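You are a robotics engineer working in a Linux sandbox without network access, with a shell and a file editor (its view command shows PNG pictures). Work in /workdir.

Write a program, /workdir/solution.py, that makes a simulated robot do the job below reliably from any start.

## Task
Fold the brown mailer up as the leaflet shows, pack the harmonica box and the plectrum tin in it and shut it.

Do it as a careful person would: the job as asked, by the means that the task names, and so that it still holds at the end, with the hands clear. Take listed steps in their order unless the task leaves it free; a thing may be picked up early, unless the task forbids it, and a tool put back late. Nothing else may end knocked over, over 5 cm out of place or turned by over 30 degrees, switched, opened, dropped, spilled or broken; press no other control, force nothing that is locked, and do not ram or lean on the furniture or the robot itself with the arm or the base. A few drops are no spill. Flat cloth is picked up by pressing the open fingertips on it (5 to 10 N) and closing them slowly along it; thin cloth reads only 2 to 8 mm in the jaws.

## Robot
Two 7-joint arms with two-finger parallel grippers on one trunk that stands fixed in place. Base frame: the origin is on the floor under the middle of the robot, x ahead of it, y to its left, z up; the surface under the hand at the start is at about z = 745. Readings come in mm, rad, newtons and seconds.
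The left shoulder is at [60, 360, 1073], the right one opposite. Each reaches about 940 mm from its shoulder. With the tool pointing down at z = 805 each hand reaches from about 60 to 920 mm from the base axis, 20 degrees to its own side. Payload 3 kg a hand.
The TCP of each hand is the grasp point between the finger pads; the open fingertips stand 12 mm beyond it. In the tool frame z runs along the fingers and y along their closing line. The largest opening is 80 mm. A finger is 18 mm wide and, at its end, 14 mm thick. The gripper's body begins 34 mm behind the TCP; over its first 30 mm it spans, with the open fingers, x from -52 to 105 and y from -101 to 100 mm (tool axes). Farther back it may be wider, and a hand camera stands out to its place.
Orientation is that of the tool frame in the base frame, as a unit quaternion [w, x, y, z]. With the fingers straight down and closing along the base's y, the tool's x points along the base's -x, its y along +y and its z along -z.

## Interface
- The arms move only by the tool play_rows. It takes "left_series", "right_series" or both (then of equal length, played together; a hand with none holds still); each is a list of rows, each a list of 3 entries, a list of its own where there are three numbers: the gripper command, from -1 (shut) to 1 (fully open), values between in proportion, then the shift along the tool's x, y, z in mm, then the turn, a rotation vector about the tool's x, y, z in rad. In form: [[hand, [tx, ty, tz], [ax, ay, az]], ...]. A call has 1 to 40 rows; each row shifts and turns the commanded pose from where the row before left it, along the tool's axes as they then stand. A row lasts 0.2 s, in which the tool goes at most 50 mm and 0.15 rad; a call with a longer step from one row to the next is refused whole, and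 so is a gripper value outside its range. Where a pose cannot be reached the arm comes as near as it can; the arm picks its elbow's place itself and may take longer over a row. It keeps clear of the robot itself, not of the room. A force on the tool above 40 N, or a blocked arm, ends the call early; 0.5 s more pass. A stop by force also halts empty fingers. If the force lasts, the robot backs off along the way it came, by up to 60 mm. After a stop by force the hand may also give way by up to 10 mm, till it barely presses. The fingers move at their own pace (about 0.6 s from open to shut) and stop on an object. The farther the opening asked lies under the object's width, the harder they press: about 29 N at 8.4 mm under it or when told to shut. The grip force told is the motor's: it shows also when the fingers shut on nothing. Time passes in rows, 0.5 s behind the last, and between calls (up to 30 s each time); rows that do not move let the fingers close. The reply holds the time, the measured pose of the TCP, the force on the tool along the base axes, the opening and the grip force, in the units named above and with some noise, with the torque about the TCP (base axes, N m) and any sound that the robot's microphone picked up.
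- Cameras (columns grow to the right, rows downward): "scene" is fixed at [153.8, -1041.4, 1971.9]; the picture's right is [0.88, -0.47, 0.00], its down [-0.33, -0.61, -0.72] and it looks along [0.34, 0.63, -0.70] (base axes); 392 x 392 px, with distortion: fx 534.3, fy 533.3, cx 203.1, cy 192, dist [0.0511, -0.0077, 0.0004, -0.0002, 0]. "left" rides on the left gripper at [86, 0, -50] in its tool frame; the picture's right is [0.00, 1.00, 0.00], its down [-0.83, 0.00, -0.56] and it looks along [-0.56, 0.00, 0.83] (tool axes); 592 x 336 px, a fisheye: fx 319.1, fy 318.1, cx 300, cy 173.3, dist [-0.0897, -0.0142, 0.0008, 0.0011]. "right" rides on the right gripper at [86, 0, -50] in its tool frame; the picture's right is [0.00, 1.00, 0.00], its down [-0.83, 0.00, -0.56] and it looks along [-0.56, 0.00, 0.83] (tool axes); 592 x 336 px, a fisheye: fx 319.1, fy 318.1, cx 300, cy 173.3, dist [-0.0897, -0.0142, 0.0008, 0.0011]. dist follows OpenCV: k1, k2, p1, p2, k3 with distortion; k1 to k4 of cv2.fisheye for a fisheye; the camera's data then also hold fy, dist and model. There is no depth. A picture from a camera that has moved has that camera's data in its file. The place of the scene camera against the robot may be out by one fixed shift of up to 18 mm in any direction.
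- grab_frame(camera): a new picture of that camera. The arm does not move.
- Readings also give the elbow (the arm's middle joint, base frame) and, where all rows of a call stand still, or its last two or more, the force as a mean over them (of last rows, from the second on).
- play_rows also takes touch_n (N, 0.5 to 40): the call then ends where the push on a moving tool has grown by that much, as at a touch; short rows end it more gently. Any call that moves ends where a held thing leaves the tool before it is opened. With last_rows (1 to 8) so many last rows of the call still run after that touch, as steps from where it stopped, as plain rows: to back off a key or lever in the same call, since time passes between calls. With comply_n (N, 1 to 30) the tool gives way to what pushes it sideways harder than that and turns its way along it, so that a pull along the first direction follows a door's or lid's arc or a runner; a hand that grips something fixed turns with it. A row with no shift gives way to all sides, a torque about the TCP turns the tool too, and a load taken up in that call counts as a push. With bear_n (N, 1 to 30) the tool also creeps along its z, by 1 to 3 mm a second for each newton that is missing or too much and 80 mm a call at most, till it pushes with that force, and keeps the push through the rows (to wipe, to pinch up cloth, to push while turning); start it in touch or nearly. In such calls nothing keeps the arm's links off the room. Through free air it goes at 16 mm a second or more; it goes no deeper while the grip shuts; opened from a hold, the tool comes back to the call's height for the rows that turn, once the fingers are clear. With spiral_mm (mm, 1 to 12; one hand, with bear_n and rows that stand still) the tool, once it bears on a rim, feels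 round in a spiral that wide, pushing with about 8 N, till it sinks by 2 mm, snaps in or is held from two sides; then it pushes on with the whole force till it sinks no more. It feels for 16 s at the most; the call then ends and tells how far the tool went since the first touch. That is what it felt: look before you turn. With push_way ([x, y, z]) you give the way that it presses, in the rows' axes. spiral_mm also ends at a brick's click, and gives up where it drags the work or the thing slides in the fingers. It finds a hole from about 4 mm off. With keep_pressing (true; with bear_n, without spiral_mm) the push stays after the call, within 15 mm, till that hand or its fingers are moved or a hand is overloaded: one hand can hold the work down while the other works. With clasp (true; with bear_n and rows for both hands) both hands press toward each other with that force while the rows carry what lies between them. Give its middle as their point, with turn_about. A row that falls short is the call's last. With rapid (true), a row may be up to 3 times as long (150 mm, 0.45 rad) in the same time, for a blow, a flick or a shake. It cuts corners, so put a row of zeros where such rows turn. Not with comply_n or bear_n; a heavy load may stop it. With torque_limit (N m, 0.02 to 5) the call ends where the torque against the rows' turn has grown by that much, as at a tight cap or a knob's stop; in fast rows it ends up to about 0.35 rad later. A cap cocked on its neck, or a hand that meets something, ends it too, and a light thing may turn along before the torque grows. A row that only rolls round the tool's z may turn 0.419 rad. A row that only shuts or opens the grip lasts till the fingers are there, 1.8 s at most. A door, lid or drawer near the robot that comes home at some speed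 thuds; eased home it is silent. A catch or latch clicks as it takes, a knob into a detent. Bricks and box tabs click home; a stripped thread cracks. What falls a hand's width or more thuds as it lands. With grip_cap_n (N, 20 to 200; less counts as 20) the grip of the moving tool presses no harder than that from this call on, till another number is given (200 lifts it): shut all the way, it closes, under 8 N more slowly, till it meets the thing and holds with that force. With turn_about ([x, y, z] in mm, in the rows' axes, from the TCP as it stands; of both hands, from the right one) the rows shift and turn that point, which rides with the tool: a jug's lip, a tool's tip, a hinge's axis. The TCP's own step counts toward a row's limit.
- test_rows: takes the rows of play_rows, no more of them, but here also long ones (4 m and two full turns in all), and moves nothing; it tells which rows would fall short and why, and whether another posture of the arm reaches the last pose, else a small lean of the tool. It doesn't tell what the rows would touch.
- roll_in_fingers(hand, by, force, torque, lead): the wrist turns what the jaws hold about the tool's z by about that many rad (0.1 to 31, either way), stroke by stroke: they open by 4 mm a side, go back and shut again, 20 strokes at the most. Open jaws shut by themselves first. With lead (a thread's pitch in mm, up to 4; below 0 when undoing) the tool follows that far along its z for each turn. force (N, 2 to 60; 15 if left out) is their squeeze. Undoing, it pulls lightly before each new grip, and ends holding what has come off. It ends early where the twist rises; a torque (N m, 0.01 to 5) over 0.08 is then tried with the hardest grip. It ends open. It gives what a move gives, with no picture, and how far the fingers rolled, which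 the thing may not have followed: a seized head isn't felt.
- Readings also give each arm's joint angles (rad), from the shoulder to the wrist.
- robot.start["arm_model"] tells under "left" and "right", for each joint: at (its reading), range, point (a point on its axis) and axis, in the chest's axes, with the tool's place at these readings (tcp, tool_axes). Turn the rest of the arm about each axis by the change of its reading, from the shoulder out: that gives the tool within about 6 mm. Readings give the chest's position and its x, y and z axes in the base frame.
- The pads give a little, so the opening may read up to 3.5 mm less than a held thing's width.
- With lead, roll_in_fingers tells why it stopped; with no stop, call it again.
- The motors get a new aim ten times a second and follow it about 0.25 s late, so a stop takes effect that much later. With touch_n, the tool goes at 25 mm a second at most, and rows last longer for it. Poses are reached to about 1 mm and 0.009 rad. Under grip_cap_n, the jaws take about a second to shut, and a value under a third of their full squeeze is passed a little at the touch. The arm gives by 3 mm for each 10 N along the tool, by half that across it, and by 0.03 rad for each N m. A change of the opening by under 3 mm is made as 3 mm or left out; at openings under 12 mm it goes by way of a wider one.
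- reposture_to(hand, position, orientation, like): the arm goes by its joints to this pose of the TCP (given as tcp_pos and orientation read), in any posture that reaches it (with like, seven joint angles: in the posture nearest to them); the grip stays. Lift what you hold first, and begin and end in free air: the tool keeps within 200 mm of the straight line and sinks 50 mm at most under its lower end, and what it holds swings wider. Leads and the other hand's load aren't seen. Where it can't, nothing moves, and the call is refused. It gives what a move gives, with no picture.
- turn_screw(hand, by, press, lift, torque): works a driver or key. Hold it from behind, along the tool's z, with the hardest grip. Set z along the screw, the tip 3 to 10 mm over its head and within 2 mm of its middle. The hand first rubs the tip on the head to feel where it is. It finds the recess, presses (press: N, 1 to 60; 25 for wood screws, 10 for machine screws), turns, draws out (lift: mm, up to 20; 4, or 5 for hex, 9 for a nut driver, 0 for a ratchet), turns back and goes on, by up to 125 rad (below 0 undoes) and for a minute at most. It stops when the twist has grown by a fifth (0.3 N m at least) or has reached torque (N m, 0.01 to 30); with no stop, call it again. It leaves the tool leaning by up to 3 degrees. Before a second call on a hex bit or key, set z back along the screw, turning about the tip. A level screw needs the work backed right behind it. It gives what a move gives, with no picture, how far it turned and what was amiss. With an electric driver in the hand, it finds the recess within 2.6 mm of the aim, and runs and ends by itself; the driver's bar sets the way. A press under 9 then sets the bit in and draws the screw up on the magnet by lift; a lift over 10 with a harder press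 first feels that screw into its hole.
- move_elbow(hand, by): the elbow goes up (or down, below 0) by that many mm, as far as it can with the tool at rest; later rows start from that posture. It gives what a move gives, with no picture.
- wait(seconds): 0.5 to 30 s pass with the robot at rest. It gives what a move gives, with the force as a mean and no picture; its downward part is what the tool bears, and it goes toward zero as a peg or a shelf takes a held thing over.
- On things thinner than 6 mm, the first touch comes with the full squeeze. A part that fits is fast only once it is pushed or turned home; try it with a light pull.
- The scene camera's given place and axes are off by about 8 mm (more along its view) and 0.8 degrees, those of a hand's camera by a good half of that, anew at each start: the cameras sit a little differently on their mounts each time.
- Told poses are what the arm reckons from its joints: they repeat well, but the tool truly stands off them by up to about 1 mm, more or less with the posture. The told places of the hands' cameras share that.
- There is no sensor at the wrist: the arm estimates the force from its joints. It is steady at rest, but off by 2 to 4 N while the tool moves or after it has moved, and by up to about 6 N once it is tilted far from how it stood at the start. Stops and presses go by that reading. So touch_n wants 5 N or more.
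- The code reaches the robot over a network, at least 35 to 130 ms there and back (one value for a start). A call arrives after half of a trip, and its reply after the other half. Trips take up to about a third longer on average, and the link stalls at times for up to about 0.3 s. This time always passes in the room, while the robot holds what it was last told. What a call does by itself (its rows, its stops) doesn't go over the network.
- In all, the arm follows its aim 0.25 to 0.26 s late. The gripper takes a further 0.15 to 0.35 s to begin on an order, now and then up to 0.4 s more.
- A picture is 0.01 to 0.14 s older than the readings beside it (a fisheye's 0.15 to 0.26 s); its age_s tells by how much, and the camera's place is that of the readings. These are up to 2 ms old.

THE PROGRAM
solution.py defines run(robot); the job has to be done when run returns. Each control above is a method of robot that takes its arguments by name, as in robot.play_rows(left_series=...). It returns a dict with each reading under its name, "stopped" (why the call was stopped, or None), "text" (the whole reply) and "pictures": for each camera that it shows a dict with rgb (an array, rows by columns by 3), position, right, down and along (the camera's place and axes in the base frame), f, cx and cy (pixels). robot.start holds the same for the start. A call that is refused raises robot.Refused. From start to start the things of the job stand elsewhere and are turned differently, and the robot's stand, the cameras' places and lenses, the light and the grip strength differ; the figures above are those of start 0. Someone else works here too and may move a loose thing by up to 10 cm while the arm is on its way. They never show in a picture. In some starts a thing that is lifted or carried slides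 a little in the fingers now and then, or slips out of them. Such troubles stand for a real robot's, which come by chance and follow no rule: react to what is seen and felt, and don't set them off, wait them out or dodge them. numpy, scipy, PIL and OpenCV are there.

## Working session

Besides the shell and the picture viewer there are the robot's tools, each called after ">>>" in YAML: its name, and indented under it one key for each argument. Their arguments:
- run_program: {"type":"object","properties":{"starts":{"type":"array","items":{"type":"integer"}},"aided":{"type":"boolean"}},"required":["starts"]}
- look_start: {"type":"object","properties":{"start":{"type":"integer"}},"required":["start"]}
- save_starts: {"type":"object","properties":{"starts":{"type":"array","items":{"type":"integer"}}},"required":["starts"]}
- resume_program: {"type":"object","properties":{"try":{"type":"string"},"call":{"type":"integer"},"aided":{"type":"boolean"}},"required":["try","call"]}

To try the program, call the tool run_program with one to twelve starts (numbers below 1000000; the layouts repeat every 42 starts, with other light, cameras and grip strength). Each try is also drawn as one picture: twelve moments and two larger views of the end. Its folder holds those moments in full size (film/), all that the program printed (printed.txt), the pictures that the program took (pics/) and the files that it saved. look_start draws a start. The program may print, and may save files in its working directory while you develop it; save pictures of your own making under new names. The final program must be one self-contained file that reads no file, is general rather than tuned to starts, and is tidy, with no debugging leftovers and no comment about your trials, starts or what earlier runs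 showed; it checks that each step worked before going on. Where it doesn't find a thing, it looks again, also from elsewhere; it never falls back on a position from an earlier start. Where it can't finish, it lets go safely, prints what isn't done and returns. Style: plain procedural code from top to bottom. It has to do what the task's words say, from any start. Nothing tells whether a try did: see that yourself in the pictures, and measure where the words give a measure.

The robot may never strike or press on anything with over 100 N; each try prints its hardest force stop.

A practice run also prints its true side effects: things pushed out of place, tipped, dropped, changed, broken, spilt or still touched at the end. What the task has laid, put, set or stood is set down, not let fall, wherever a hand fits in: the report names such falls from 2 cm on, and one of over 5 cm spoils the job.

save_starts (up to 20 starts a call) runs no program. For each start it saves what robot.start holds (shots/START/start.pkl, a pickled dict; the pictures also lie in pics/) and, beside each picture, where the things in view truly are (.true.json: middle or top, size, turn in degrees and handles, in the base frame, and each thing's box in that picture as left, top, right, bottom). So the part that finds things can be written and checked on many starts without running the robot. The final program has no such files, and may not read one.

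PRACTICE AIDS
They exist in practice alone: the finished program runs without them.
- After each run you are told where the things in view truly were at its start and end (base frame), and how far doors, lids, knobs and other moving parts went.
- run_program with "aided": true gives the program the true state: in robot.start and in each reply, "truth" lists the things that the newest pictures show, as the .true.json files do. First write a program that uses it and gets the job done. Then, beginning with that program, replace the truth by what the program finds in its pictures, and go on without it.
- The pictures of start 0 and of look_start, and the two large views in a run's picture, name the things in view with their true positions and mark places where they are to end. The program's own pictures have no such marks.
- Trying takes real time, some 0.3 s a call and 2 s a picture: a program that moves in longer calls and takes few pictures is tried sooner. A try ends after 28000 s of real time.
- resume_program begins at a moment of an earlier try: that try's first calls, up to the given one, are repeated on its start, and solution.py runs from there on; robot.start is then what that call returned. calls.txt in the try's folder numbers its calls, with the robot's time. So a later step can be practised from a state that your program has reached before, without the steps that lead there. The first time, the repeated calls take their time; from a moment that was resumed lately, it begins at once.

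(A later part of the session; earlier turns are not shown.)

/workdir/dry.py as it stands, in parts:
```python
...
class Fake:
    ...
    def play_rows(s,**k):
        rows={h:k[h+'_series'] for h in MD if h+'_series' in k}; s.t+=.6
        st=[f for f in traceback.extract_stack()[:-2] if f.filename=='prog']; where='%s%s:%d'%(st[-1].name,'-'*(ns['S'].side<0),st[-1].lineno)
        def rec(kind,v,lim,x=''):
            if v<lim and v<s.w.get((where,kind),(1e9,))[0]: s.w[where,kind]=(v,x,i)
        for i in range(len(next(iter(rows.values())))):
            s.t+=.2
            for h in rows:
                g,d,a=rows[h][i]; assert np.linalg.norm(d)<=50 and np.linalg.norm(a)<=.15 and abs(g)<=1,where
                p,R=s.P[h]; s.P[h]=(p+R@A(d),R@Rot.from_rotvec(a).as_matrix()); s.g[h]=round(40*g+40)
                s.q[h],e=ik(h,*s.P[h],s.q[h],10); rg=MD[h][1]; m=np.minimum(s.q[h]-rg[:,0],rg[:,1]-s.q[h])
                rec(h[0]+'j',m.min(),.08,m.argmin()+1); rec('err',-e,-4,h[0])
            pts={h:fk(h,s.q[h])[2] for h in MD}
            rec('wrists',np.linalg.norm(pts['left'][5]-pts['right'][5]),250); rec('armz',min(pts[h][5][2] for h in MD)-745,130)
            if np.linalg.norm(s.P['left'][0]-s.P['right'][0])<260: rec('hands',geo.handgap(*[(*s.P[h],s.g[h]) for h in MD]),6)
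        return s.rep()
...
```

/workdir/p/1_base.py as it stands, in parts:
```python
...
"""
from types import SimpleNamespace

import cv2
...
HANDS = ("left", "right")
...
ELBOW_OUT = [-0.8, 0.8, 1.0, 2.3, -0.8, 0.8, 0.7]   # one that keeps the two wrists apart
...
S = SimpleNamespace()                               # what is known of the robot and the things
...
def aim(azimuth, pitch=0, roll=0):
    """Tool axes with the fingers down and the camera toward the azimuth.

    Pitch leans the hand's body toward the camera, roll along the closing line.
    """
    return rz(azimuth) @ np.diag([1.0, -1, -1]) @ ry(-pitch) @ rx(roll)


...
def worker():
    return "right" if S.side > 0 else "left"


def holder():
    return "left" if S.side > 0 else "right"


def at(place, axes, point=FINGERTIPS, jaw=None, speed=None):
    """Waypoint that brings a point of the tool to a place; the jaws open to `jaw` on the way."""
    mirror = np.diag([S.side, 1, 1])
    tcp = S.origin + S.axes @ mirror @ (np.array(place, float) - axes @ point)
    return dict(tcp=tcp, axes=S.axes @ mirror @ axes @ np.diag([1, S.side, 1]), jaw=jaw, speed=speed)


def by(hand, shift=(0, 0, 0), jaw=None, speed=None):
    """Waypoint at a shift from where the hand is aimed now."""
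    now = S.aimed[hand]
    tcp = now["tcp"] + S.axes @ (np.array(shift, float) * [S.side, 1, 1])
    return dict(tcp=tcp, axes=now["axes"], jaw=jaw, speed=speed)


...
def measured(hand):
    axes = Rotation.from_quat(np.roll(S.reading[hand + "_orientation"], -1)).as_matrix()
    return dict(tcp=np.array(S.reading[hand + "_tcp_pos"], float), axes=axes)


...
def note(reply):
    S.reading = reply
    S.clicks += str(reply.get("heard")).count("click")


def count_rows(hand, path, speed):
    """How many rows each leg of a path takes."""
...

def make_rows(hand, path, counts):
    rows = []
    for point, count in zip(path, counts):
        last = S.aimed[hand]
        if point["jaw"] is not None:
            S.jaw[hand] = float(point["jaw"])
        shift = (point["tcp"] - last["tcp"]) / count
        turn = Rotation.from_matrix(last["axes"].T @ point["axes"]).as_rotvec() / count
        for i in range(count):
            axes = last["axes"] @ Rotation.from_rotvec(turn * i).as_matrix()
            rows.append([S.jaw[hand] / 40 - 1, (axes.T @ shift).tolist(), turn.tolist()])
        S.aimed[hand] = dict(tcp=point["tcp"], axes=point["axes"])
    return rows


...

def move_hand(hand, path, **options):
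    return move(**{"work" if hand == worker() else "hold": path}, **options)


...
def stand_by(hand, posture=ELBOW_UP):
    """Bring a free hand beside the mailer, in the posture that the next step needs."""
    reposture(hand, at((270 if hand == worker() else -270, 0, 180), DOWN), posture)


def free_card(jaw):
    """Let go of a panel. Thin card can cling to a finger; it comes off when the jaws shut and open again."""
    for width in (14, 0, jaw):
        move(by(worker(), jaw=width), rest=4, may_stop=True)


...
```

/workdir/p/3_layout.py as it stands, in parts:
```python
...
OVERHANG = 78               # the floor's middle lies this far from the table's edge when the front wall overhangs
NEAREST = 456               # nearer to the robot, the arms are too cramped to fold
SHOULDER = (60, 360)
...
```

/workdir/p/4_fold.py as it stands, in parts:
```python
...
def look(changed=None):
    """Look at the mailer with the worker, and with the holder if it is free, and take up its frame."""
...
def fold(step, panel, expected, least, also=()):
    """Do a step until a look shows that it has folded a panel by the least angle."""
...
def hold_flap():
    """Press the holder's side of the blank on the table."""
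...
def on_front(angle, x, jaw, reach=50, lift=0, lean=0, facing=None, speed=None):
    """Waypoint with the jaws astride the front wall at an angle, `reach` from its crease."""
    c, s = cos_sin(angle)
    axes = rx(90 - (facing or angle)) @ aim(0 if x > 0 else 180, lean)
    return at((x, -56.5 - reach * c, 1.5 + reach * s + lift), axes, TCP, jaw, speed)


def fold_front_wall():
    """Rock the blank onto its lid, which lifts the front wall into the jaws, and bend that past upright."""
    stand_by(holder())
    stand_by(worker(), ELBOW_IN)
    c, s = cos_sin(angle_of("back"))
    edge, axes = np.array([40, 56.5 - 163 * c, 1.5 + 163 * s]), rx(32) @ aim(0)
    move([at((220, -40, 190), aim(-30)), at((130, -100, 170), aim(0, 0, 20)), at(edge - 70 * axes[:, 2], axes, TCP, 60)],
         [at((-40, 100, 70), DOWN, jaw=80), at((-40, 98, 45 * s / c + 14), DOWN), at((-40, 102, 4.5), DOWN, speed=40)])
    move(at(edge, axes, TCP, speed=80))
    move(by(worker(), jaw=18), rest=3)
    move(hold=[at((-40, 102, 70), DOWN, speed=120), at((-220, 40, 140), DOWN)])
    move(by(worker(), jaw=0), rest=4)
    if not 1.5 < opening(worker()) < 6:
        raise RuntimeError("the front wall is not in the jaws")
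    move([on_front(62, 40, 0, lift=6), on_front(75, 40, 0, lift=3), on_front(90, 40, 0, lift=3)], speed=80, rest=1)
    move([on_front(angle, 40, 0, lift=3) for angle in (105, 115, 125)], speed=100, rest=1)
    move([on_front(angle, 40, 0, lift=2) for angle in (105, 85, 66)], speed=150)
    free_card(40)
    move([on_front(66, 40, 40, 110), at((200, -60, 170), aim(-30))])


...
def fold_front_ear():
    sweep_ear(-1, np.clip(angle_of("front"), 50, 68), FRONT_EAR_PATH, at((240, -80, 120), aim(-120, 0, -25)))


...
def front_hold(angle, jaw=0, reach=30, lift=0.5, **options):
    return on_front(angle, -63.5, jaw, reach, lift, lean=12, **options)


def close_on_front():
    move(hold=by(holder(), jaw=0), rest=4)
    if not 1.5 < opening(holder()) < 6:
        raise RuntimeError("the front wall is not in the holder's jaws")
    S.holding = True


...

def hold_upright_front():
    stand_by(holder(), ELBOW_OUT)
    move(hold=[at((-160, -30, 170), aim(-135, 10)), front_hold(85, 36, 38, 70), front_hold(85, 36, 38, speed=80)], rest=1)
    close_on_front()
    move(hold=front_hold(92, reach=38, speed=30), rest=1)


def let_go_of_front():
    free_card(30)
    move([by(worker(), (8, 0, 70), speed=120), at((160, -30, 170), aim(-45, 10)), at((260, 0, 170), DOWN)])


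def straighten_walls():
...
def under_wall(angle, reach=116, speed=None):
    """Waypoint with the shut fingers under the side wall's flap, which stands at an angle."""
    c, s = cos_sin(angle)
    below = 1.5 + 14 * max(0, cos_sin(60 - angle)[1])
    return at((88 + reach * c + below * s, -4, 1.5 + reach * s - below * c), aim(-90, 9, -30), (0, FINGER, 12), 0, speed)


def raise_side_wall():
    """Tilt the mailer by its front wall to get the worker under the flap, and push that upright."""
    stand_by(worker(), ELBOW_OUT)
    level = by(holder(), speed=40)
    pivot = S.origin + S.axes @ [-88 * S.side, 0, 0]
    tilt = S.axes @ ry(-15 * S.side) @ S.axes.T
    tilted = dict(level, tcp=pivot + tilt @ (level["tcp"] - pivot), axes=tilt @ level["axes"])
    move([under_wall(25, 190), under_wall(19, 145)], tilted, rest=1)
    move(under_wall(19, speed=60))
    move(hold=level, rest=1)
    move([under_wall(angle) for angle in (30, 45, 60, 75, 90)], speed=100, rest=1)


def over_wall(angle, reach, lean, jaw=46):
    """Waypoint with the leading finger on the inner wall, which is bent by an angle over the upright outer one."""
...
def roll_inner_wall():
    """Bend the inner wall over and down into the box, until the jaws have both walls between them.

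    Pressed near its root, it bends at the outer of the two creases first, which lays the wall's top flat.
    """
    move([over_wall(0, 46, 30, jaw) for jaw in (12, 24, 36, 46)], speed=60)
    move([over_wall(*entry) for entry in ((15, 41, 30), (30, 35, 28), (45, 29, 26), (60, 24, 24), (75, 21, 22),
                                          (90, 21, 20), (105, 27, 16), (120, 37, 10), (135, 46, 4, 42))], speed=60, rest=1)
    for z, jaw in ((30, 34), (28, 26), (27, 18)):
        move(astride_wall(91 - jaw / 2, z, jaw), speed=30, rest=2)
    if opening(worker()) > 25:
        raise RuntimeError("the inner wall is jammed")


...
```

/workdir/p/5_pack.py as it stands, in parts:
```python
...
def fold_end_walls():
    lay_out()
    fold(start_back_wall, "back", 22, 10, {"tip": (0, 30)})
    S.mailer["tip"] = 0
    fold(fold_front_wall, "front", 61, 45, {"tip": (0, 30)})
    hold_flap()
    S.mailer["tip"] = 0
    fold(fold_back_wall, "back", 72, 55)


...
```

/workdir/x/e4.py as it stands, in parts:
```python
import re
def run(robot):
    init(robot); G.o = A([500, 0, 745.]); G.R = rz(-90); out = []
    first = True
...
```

```bash
cd /workdir && ./rc 049_start207 76 80 | cut -c1-150; ./rc 049_start45 150 157 | cut -c1-150; grep -h "out of reach" runs/0[23]*/log.txt | cut -c1-330 | sort -u | head -8
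```

```text
frame [434. -71. 745.] -94.0
79 170s l(-195,0,5)w70 F-2,-6,19 r(247,-64,134)w80 M0,0,2 y-94 t0 rbe=87 F=58 B=52
80 172s l(-195,0,5)w70 F-2,-6,18 r(263,-64,174)w80 M0,0,2 y-94 t0 
frame [462.  94. 745.] -89.0
150 334s l(-62,-56,23)w3 F3,-2,6 r(82,1,27)w18 M0,0,2 y-89 t1 ri=90 rt=79 ro=89 rfe=90 rbe=90 lbe=87 lfe=78 B=91 F=91
151 336s l(-62,-56,23)w3 F4,0,6 r(85,2,27)w32 M0,0,2 y-89 t1 ri=87
152 338s l(-64,-56,23)w3 F0,-1,6 r(86,2,27)w12 M-1,0,2 y-89 t1 ri=112 rt=68
153 340s l(-64,-56,23)w3 r(83,2,27)w10 F8,-2,4 M-2,0,2 y-89 t1 ri=119 rt=60
154 342s l(-65,-56,22)w3 r(82,2,24)w10 F14,-4,19 M-2,0,2 y-89 t0 ri=115 rt=65
155 344s l(-64,-56,23)w3 F-2,-2,8 r(81,2,24)w15 M-1,0,2 y-89 t1 ri=105 rt=67
156 346s l(-64,-56,22)w3 r(80,1,23)w16 F12,-6,23 M-2,0,2 y-89 t0 ri=100 rt=71
157 347s l(-63,-56,23)w3 r(81,1,27)w32 M-1,0,2 y-89 t1 ri=97 rt=65
```

```bash
cd /workdir && python3 - <<'E'
def sub(f,a,b):
    s=open(f).read(); assert s.count(a)==1,(f,a,s.count(a)); open(f,'w').write(s.replace(a,b))
def cut(f,a,b,new):
    s=open(f).read(); i=s.index(a); j=s.index(b,i); open(f,'w').write(s[:i]+new+s[j:])
f='p/1_base.py'
sub(f,'from types import SimpleNamespace\n','import re\nfrom types import SimpleNamespace\n')
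cut(f,'def make_rows(','def move_hand(','''def poses_along(hand, path, counts):
    """The pose and the opening at the end of each row."""
    poses, last = [], S.aimed[hand]
    for point, count in zip(path, counts):
        if point["jaw"] is not None:
            S.jaw[hand] = float(point["jaw"])
        turn = Rotation.from_matrix(last["axes"].T @ point["axes"]).as_rotvec()
        for part in np.arange(1, count + 1) / count:
            poses.append(dict(tcp=last["tcp"] + part * (point["tcp"] - last["tcp"]), jaw=S.jaw[hand],
                              axes=last["axes"] @ Rotation.from_rotvec(turn * part).as_matrix()))
        last = point
    return poses


def rows_through(hand, poses):
    return [[pose["jaw"] / 40 - 1, (last["axes"].T @ (pose["tcp"] - last["tcp"])).tolist(),
             Rotation.from_matrix(last["axes"].T @ pose["axes"]).as_rotvec().tolist()]
            for last, pose in zip([S.aimed[hand], *poses], poses)]


def play(poses, options):
    """Play the poses of one or both hands. Returns why they were cut short, or None."""
    while any(poses.values()):
        series = {hand + "_series": rows_through(hand, poses[hand][:40]) for hand in poses}
        note(S.robot.play_rows(**series, **options))
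        if S.reading["stopped"]:
            S.aimed = {hand: measured(hand) for hand in HANDS}
            return S.reading["stopped"]
        # A call ends with the first row that falls short; one that nearly gets there is good enough.
        short = [int(re.search(r"\\d+", text).group()) for key, text in S.reading.items() if "out of reach" in key]
        for hand in poses:
            S.aimed[hand], poses[hand] = poses[hand][:min([40, *short])][-1], poses[hand][min([40, *short]):]
            if short and np.linalg.norm(measured(hand)["tcp"] - S.aimed[hand]["tcp"]) > 15:
                return "the %s hand cannot reach a place" % hand
    return None


def move(work=None, hold=None, speed=200, rest=0, may_stop=False, **options):
    """Take the worker and the holder along their waypoints, then stand still for `rest` rows.

    Paths with equally many waypoints keep in step. Returns whether the end was reached.
    """
    paths = {hand: [path] if isinstance(path, dict) else path
             for hand, path in ((worker(), work), (holder(), hold)) if path}
    counts = {hand: count_rows(hand, path, speed) for hand, path in paths.items()}
    if len(counts) == 2 and len(counts["left"]) == len(counts["right"]):
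        counts = dict.fromkeys(HANDS, np.maximum(counts["left"], counts["right"]))
    poses = {hand: poses_along(hand, path, counts[hand]) for hand, path in paths.items()}
    total = max(map(len, poses.values())) + rest
    held_at = dict(S.aimed[holder()], jaw=None, speed=8)
    trouble = play({hand: row + row[-1:] * (total - len(row)) for hand, row in poses.items()}, options)
    if trouble and S.holding and not hold:
        move(hold=held_at, rest=1, may_stop=True)       # a stop also lets the holder's press off
    if trouble and not may_stop:
        raise RuntimeError("a move was cut short: %s" % trouble)
    return not trouble


''')
f='p/4_fold.py'
sub(f,'''    """Rock the blank onto its lid, which lifts the front wall into the jaws, and bend that past upright."""
    stand_by(holder())
''','''    """Rock the blank onto its lid, which lifts the front wall into the jaws, and bend that past upright."""
    if S.holding:
        S.holding = False
        move(hold=[by(holder(), (0, 0, 12), speed=40), by(holder(), (0, 0, 90), speed=120)])
    stand_by(holder())
''')
sub(f,'''(105, 85, 66)], speed=150)
    free_card(40)
    move([on_front(66, 40, 40, 110), at''','''(105, 85, 64)], speed=150)
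    hold_flap()
    free_card(40)
    move([on_front(64, 40, 40, 110, speed=100), at''')
sub(f,'at((240, -80, 120), aim(-120, 0, -25))','at((250, -45, 110), aim(-120, 0, -25))')
cut(f,'def hold_upright_front','def let_go_of_front','''def hold_upright_front():
    stand_by(holder(), ELBOW_OUT)
    move(hold=[at((-160, -30, 170), aim(-135, 10)), front_hold(90, 36, 38, 70), front_hold(90, 36, 38, speed=80)], rest=1)
    close_on_front()


''')
sub(f,'''    move([under_wall(angle) for angle in (30, 45, 60, 75, 90)], speed=100, rest=1)
''','''    move([under_wall(angle) for angle in (30, 45, 60, 75)] + [under_wall(90, 105)], speed=100, rest=1)
''')
sub(f,'''    Pressed near its root, it bends at the outer of the two creases first, which lays the wall's top flat.
    """
    move([over_wall(0, 46, 30, jaw) for jaw in (12, 24, 36, 46)], speed=60)''','''    Stroked from its root outward, it bends at the outer of the two creases first, which lays the wall's top flat.
    """
    move([over_wall(0, 33, 30, jaw) for jaw in (12, 24, 36, 46)], speed=60)''')
sub(f,'''((15, 41, 30), (30, 35, 28), (45, 29, 26), (60, 24, 24), (75, 21, 22),
                                          (90, 21, 20), (105, 27, 16), (120, 37, 10), (135, 46, 4, 42))]''',
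'''((15, 28, 30), (30, 26, 28), (45, 26, 26), (60, 28, 24), (75, 30, 22),
                                          (90, 33, 20), (105, 37, 16), (120, 41, 10), (135, 46, 4, 42))]''')
sub(f,'''    raise_side_wall()
    roll_inner_wall()''','''    raise_side_wall()
    if S.side > 0:
        move(hold=front_hold(91, facing=91.3, speed=15), rest=1)        # leaning in, the front wall would be in the way
    roll_inner_wall()''')
f='p/5_pack.py'
sub(f,'''    fold(fold_front_wall, "front", 61, 45, {"tip": (0, 30)})
    hold_flap()
    S.mailer["tip"] = 0
''','''    fold(fold_front_wall, "front", 61, 45, {"tip": (0, 30)})
    if not S.holding:
        hold_flap()
    S.mailer["tip"] = 0
''')
sub(f,'''    let_go_of_front()
    S.holding = False
    look()
    hold_upright_front()
''','''    hold_upright_front()
    let_go_of_front()
''')
sub('p/3_layout.py','NEAREST = 456 ','NEAREST = 460 ')
E
python3 dry.py 39:435:-70 3:456:120 22 | grep -v 'park\|push' | cut -c1-700 | sed 's/roll_inner_wall:[0-9]* hands[^;]*;//g; s/latch_inner_wall:[0-9]* hands[^;]*;*//g'
```

```text
## 39:435:-70 280.0 325.0 [435.0, -70.0, -90]
The mailer is folded, packed and shut.
  430s move:191 rj4=0.02@12; move:191 errr=-18.88@12
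## 3:456:120 280 475 [456.0, 120.0, -90]
The mailer is folded, packed and shut.
  458s move:191 lj4=0.07@5
## 22 480.0 275.0 [np.float64(570.0), np.float64(-25.0), -90]
The mailer is folded, packed and shut.
  430s 
```

```bash
cd /workdir && sed -i "s/if f.filename=='prog'\]/if f.filename=='prog' and f.name not in ('move','play','move_hand')]/" dry.py && python3 dry.py 39:440:-70 | tail -1 | cut -c1-400; ./mk truth verbose=roll_inner_wall,latch_inner_wall resume=049_start195:3
```

```text
  430s fold_front_wall:1005 rj4=0.02@12; fold_front_wall:1005 errr=-9.91@12
resume 049_start195 call 98
```

>>> resume_program:
  try: "runs/049_start195"
  call: 98
  aided: true

```text
start 195: the program ran to its end; ended at 323 s after 47 calls; force stops 0; side effects: band mailer front is still touched; picture: runs/050_start195/film.png
truly, at the start (base frame, mm): brown mailer middle [536.0, 157.0, 746.0], turned -78.0 degrees; harmonica box middle [707.0, 374.0, 756.0], turned -4.0 degrees; brown mailer inside top [540.0, 158.0, 748.0], turned -78.0 degrees; plectrum tin middle [751.0, -166.0, 754.0], turned -129.0 degrees; brown mailer right inner wall middle [575.0, -28.0, 746.0], turned to 0.0 degrees (shut 90.0, open 0.0); reel table middle [565.0, -320.0, 752.0], turned -90.0 degrees; empty reel middle [690.0, -352.0, 750.0], turned -90.0 degrees; brown mailer left inner wall middle [496.0, 342.0, 746.0], turned to 0.0 degrees (shut 90.0, open 0.0); brown mailer left wall top middle [504.0, 309.0, 746.0], turned to 0.0 degrees (shut 90.0, open 0.0); brown mailer right wall top middle [568.0, 6.0, 746.0], turned to 0.0 degrees (shut 90.0, open 0.0); brown mailer left outer wall middle [511.0, 275.0, 746.0], turned to -0.0 degrees (shut 90.0, open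 0.0); reel nut middle [490.0, -305.0, 752.0], turned -90.0 degrees; brown mailer left back ear middle [598.0, 283.0, 746.0], turned to 0.0 degrees (shut 90.0, open 0.0); brown mailer right outer wall middle [560.0, 40.0, 746.0], turned to -0.0 degrees (shut 90.0, open 0.0); brown mailer left front ear middle [428.0, 247.0, 746.0], turned to -0.0 degrees (shut 90.0, open 0.0); brown mailer right back ear middle [643.0, 68.0, 746.0], turned to 0.0 degrees (shut 90.0, open 0.0)
truly, at the end (base frame, mm): brown mailer middle [484.0, 90.0, 747.0], turned -91.0 degrees; harmonica box middle [707.0, 374.0, 756.0], turned -4.0 degrees; brown mailer inside top [488.0, 90.0, 748.0], turned -91.0 degrees; plectrum tin middle [648.0, -194.0, 754.0], turned -90.0 degrees; brown mailer left front ear middle [454.0, 180.0, 776.0], turned to 78.9 degrees (shut 90.0, open 0.0); brown mailer front wall middle [428.0, 90.0, 778.0], turned to 91.2 degrees (shut 90.0, open 0.0); brown mailer left outer wall middle [485.0, 210.0, 747.0], turned to 0.7 degrees (shut 90.0, open 0.0); brown mailer left back ear middle [532.0, 178.0, 784.0], turned to 81.2 degrees (shut 90.0, open 0.0); brown mailer left wall top middle [486.0, 245.0, 747.0], turned to -0.1 degrees (shut 90.0, open 0.0); brown mailer left inner wall middle [486.0, 279.0, 748.0], turned to 0.1 degrees (shut 90.0, open 0.0); brown mailer right wall top middle [483.0, -37.0, 800.0], turned to 45.9 degrees (shut 90.0, open 0.0); brown mailer back wall middle [555.0, 89.0, 775.0], turned to 64.2 degrees (shut 90.0, open 0.0); brown mailer right front ear middle [453.0, 4.0, 776.0], turned to 87.6 degrees (shut 90.0, open 0.0); brown mailer right inner wall middle [483.0, -7.0, 812.0], turned to 64.3 degrees (shut 90.0, open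 0.0); brown mailer right lid wing middle [591.0, -11.0, 853.0], turned to 0.0 degrees (shut 90.0, open 0.0); brown mailer right outer wall middle [483.0, -18.0, 772.0], turned to 51.4 degrees (shut 90.0, open 0.0)
truly, parts that move: brown mailer right inner wall turns from 90 (shut) to 0 (open) degrees: 0 at the start, -0.8 to 119.7 on the way, 64.3 at the end; brown mailer left inner wall turns from 90 (shut) to 0 (open) degrees: 0 at the start, 0 to 0.1 on the way, 0.1 at the end; brown mailer left wall top turns from 90 (shut) to 0 (open) degrees: 0 at the start, -0.1 to 0 on the way, -0.1 at the end; brown mailer right wall top turns from 90 (shut) to 0 (open) degrees: 0 at the start, -1 to 93.9 on the way, 45.9 at the end; brown mailer left outer wall turns from 90 (shut) to 0 (open) degrees: -0 at the start, -0.3 to 14.8 on the way, 0.7 at the end; brown mailer left back ear turns from 90 (shut) to 0 (open) degrees: 0 at the start, -0.8 to 170.8 on the way, 81.2 at the end; brown mailer right outer wall turns from 90 (shut) to 0 (open) degrees: -0 at the start, -3 to 90.4 on the way, 51.4 at the end; brown mailer left front ear turns from 90 (shut) to 0 (open) degrees: -0 at the start, -0 to 153.9 on the way, 78.9 at the end
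```

```bash
cd /workdir; ./rc 050_start195 102 146 | cut -c1-150; tail -3 runs/050*/log.txt | cut -c1-200
```

```text
frame [485.  92. 745.] -91.0
102 237s l(-63,-60,22)w3 r(195,0,6)w70 F1,-2,16 M0,0,2 y-91 t0 lbe=88 lfe=79 rbe=90 F=82 rfe=77 B=52
103 242s l(-62,-60,21)w3 r(279,1,149)w70 M0,0,2 y-91 t0 
105 249s l(-62,-61,21)w3 F0,-1,7 r(34,58,240)w80 M0,-1,2 y-91 t0 B=91
106 251s l(-62,-56,23)w3 r(34,58,240)w80 M0,-1,2 y-91 t1 F=92 L=3
107 254s l(-62,-56,23)w3 F-2,1,6 r(259,0,180)w80 M1,0,2 y-90 t1 
108 257s l(-62,-56,23)w3 F-2,1,6 r(189,-31,250)w80 M1,0,2 y-90 t1 
111 264s l(-69,-57,28)w3 F-1,-2,8 r(240,-3,32)w0 M-3,-1,24 y-91 t15 lo=15
112 265s l(-69,-57,28)w3 F-1,-1,7 r(213,-3,22)w0 M-3,0,24 y-91 t15 ro=-3
113 266s l(-62,-56,23)w3 r(213,-3,22)w0 M0,0,3 y-91 t1 ri=12 rt=12 lo=1 ro=9
114 269s l(-62,-56,23)w3 F-2,1,7 r(102,-4,100)w0 M0,0,2 y-90 t1 ri=6 rt=18 ro=81 rfe=89
115 271s l(-61,-57,22)w3 r(101,-3,100)w0 M1,0,2 y-90 t0 rt=16 L=1
116 272s l(-61,-57,22)w3 F-1,1,6 r(121,-1,87)w46 M1,0,2 y-90 t0 ri=4 ro=84 B=84
117 273s l(-61,-57,22)w3 F0,0,6 r(106,-2,78)w46 M1,0,2 y-90 t0 ri=8 rt=22 ro=90
118 274s l(-62,-58,22)w3 r(90,-2,72)w46 M0,0,2 y-90 t0 ri=12 rt=49
119 275s l(-61,-58,22)w3 r(71,-2,61)w46 M0,0,2 y-90 t0 rt=79
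120 277s l(-61,-58,22)w3 r(68,2,43)w46 M1,-1,2 y-90 t0 ri=30 rt=88
121 278s l(-61,-58,22)w3 r(70,3,32)w40 M0,-1,1 y-90 t0 ri=45 rt=91 lbe=86
122 279s l(-60,-58,22)w3 r(74,3,30)w34 M1,-1,2 y-90 t0 ri=53
123 281s l(-61,-58,22)w3 F-4,0,6 r(78,2,28)w25 M1,-1,1 y-90 t0 ri=63 rt=94
124 282s l(-61,-58,22)w3 r(82,2,28)w20 M1,-1,2 y-90 t0 ri=76 rt=89
125 284s l(-60,-59,22)w3 r(86,2,26)w32 M2,-2,2 y-91 t0 ri=72 rt=91
126 286s l(-60,-59,22)w3 r(89,3,27)w13 F-1,2,6 M2,-2,1 y-91 t0 ri=113 rt=67
127 288s l(-61,-58,22)w3 F-2,0,6 r(86,3,26)w9 F4,0,8 M1,-1,1 y-90 t0 ri=120 rt=60
128 291s l(-61,-58,22)w3 r(86,3,26)w9 F8,-1,28 M1,-1,1 y-90 t0 
129 292s l(-61,-58,22)w3 F-3,0,8 r(85,2,22)w15 M1,-1,1 y-90 t0 ri=104 rt=71 lbe=83
130 295s l(-61,-58,22)w3 r(84,2,22)w15 F6,-4,26 M1,-2,1 y-90 t0 
131 296s l(-61,-58,22)w3 F-2,1,7 r(86,3,26)w32 M1,-2,2 y-90 t0 ri=96 B=82
132 298s l(-60,-58,22)w3 F-2,0,6 r(89,3,26)w12 M2,-2,2 y-91 t0 ri=116 rt=64
134 302s l(-61,-58,22)w3 r(86,3,24)w9 M2,-1,2 y-91 t0 ri=113 rt=67
134 302s l(-61,-58,22)w3 r(86,3,24)w9 M2,-1,2 y-91 t0 
135 304s l(-61,-58,22)w3 F-6,-1,5 r(86,3,24)w9 F8,-1,21 M2,-1,1 y-91 t0 
136 305s l(-60,-57,22)w3 F-2,0,6 r(85,2,22)w15 M2,-1,2 y-91 t0 ri=103 rt=70
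137 308s l(-60,-57,22)w3 F-2,1,6 r(85,2,21)w16 F5,-5,26 M2,-1,1 y-91 t0 ri=99 rt=73
138 309s l(-59,-57,22)w3 F-1,0,7 r(86,3,26)w32 M3,-1,2 y-91 t0 ri=95 rt=70
139 311s l(-61,-58,22)w3 F-4,-2,7 r(89,3,27)w13 M1,-1,2 y-90 t0 ri=115 rt=65
140 313s l(-60,-57,22)w3 F-3,0,6 r(87,4,26)w9 F5,0,5 M1,0,1 y-90 t0 ri=120 rt=60
141 315s l(-60,-57,22)w3 r(87,4,26)w9 F9,-2,26 M1,0,1 y-90 t0 
142 317s l(-60,-57,22)w3 F-3,0,6 r(86,3,22)w15 M2,0,1 y-90 t0 ri=109 rt=65
143 319s l(-60,-57,22)w3 r(84,3,22)w15 F6,-4,29 M2,0,1 y-90 t0 ri=103 rt=71
144 321s l(-60,-57,22)w3 r(85,3,23)w30 M2,-1,2 y-91 t0 ri=95
145 323s l(-60,-57,22)w3 r(220,1,150)w30 M2,-1,2 y-91 t0 ri=64 rt=46 ro=51 B=64
145 323s   . |l w2.8 > B=64 ro=51 rt=46 ri=64
145 323s FAILED the tabs of the right inner wall do not click home |l w2.8
latch_inner_wall:1190 < fold_side_wall:1198 < fold_side_walls:1392 < run:1551
```

```bash
cd /workdir; wc -l p/*.py; ls runs | tail -30
```

```text
  257 p/1_base.py
  290 p/2_sight.py
  342 p/3_layout.py
  372 p/4_fold.py
  177 p/5_pack.py
 1438 total
041_start56
041_start64
041_start69
041_start70
041_start81
042_start106
042_start110
042_start123
042_start72
042_start86
042_start95
043_start106
044_start106
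045_start106
046_start106
047_start86
048_start128
048_start133
048_start137
048_start140
048_start148
048_start152
048_start165
048_start324
049_start182
049_start190
049_start195
049_start207
049_start45
050_start195
```

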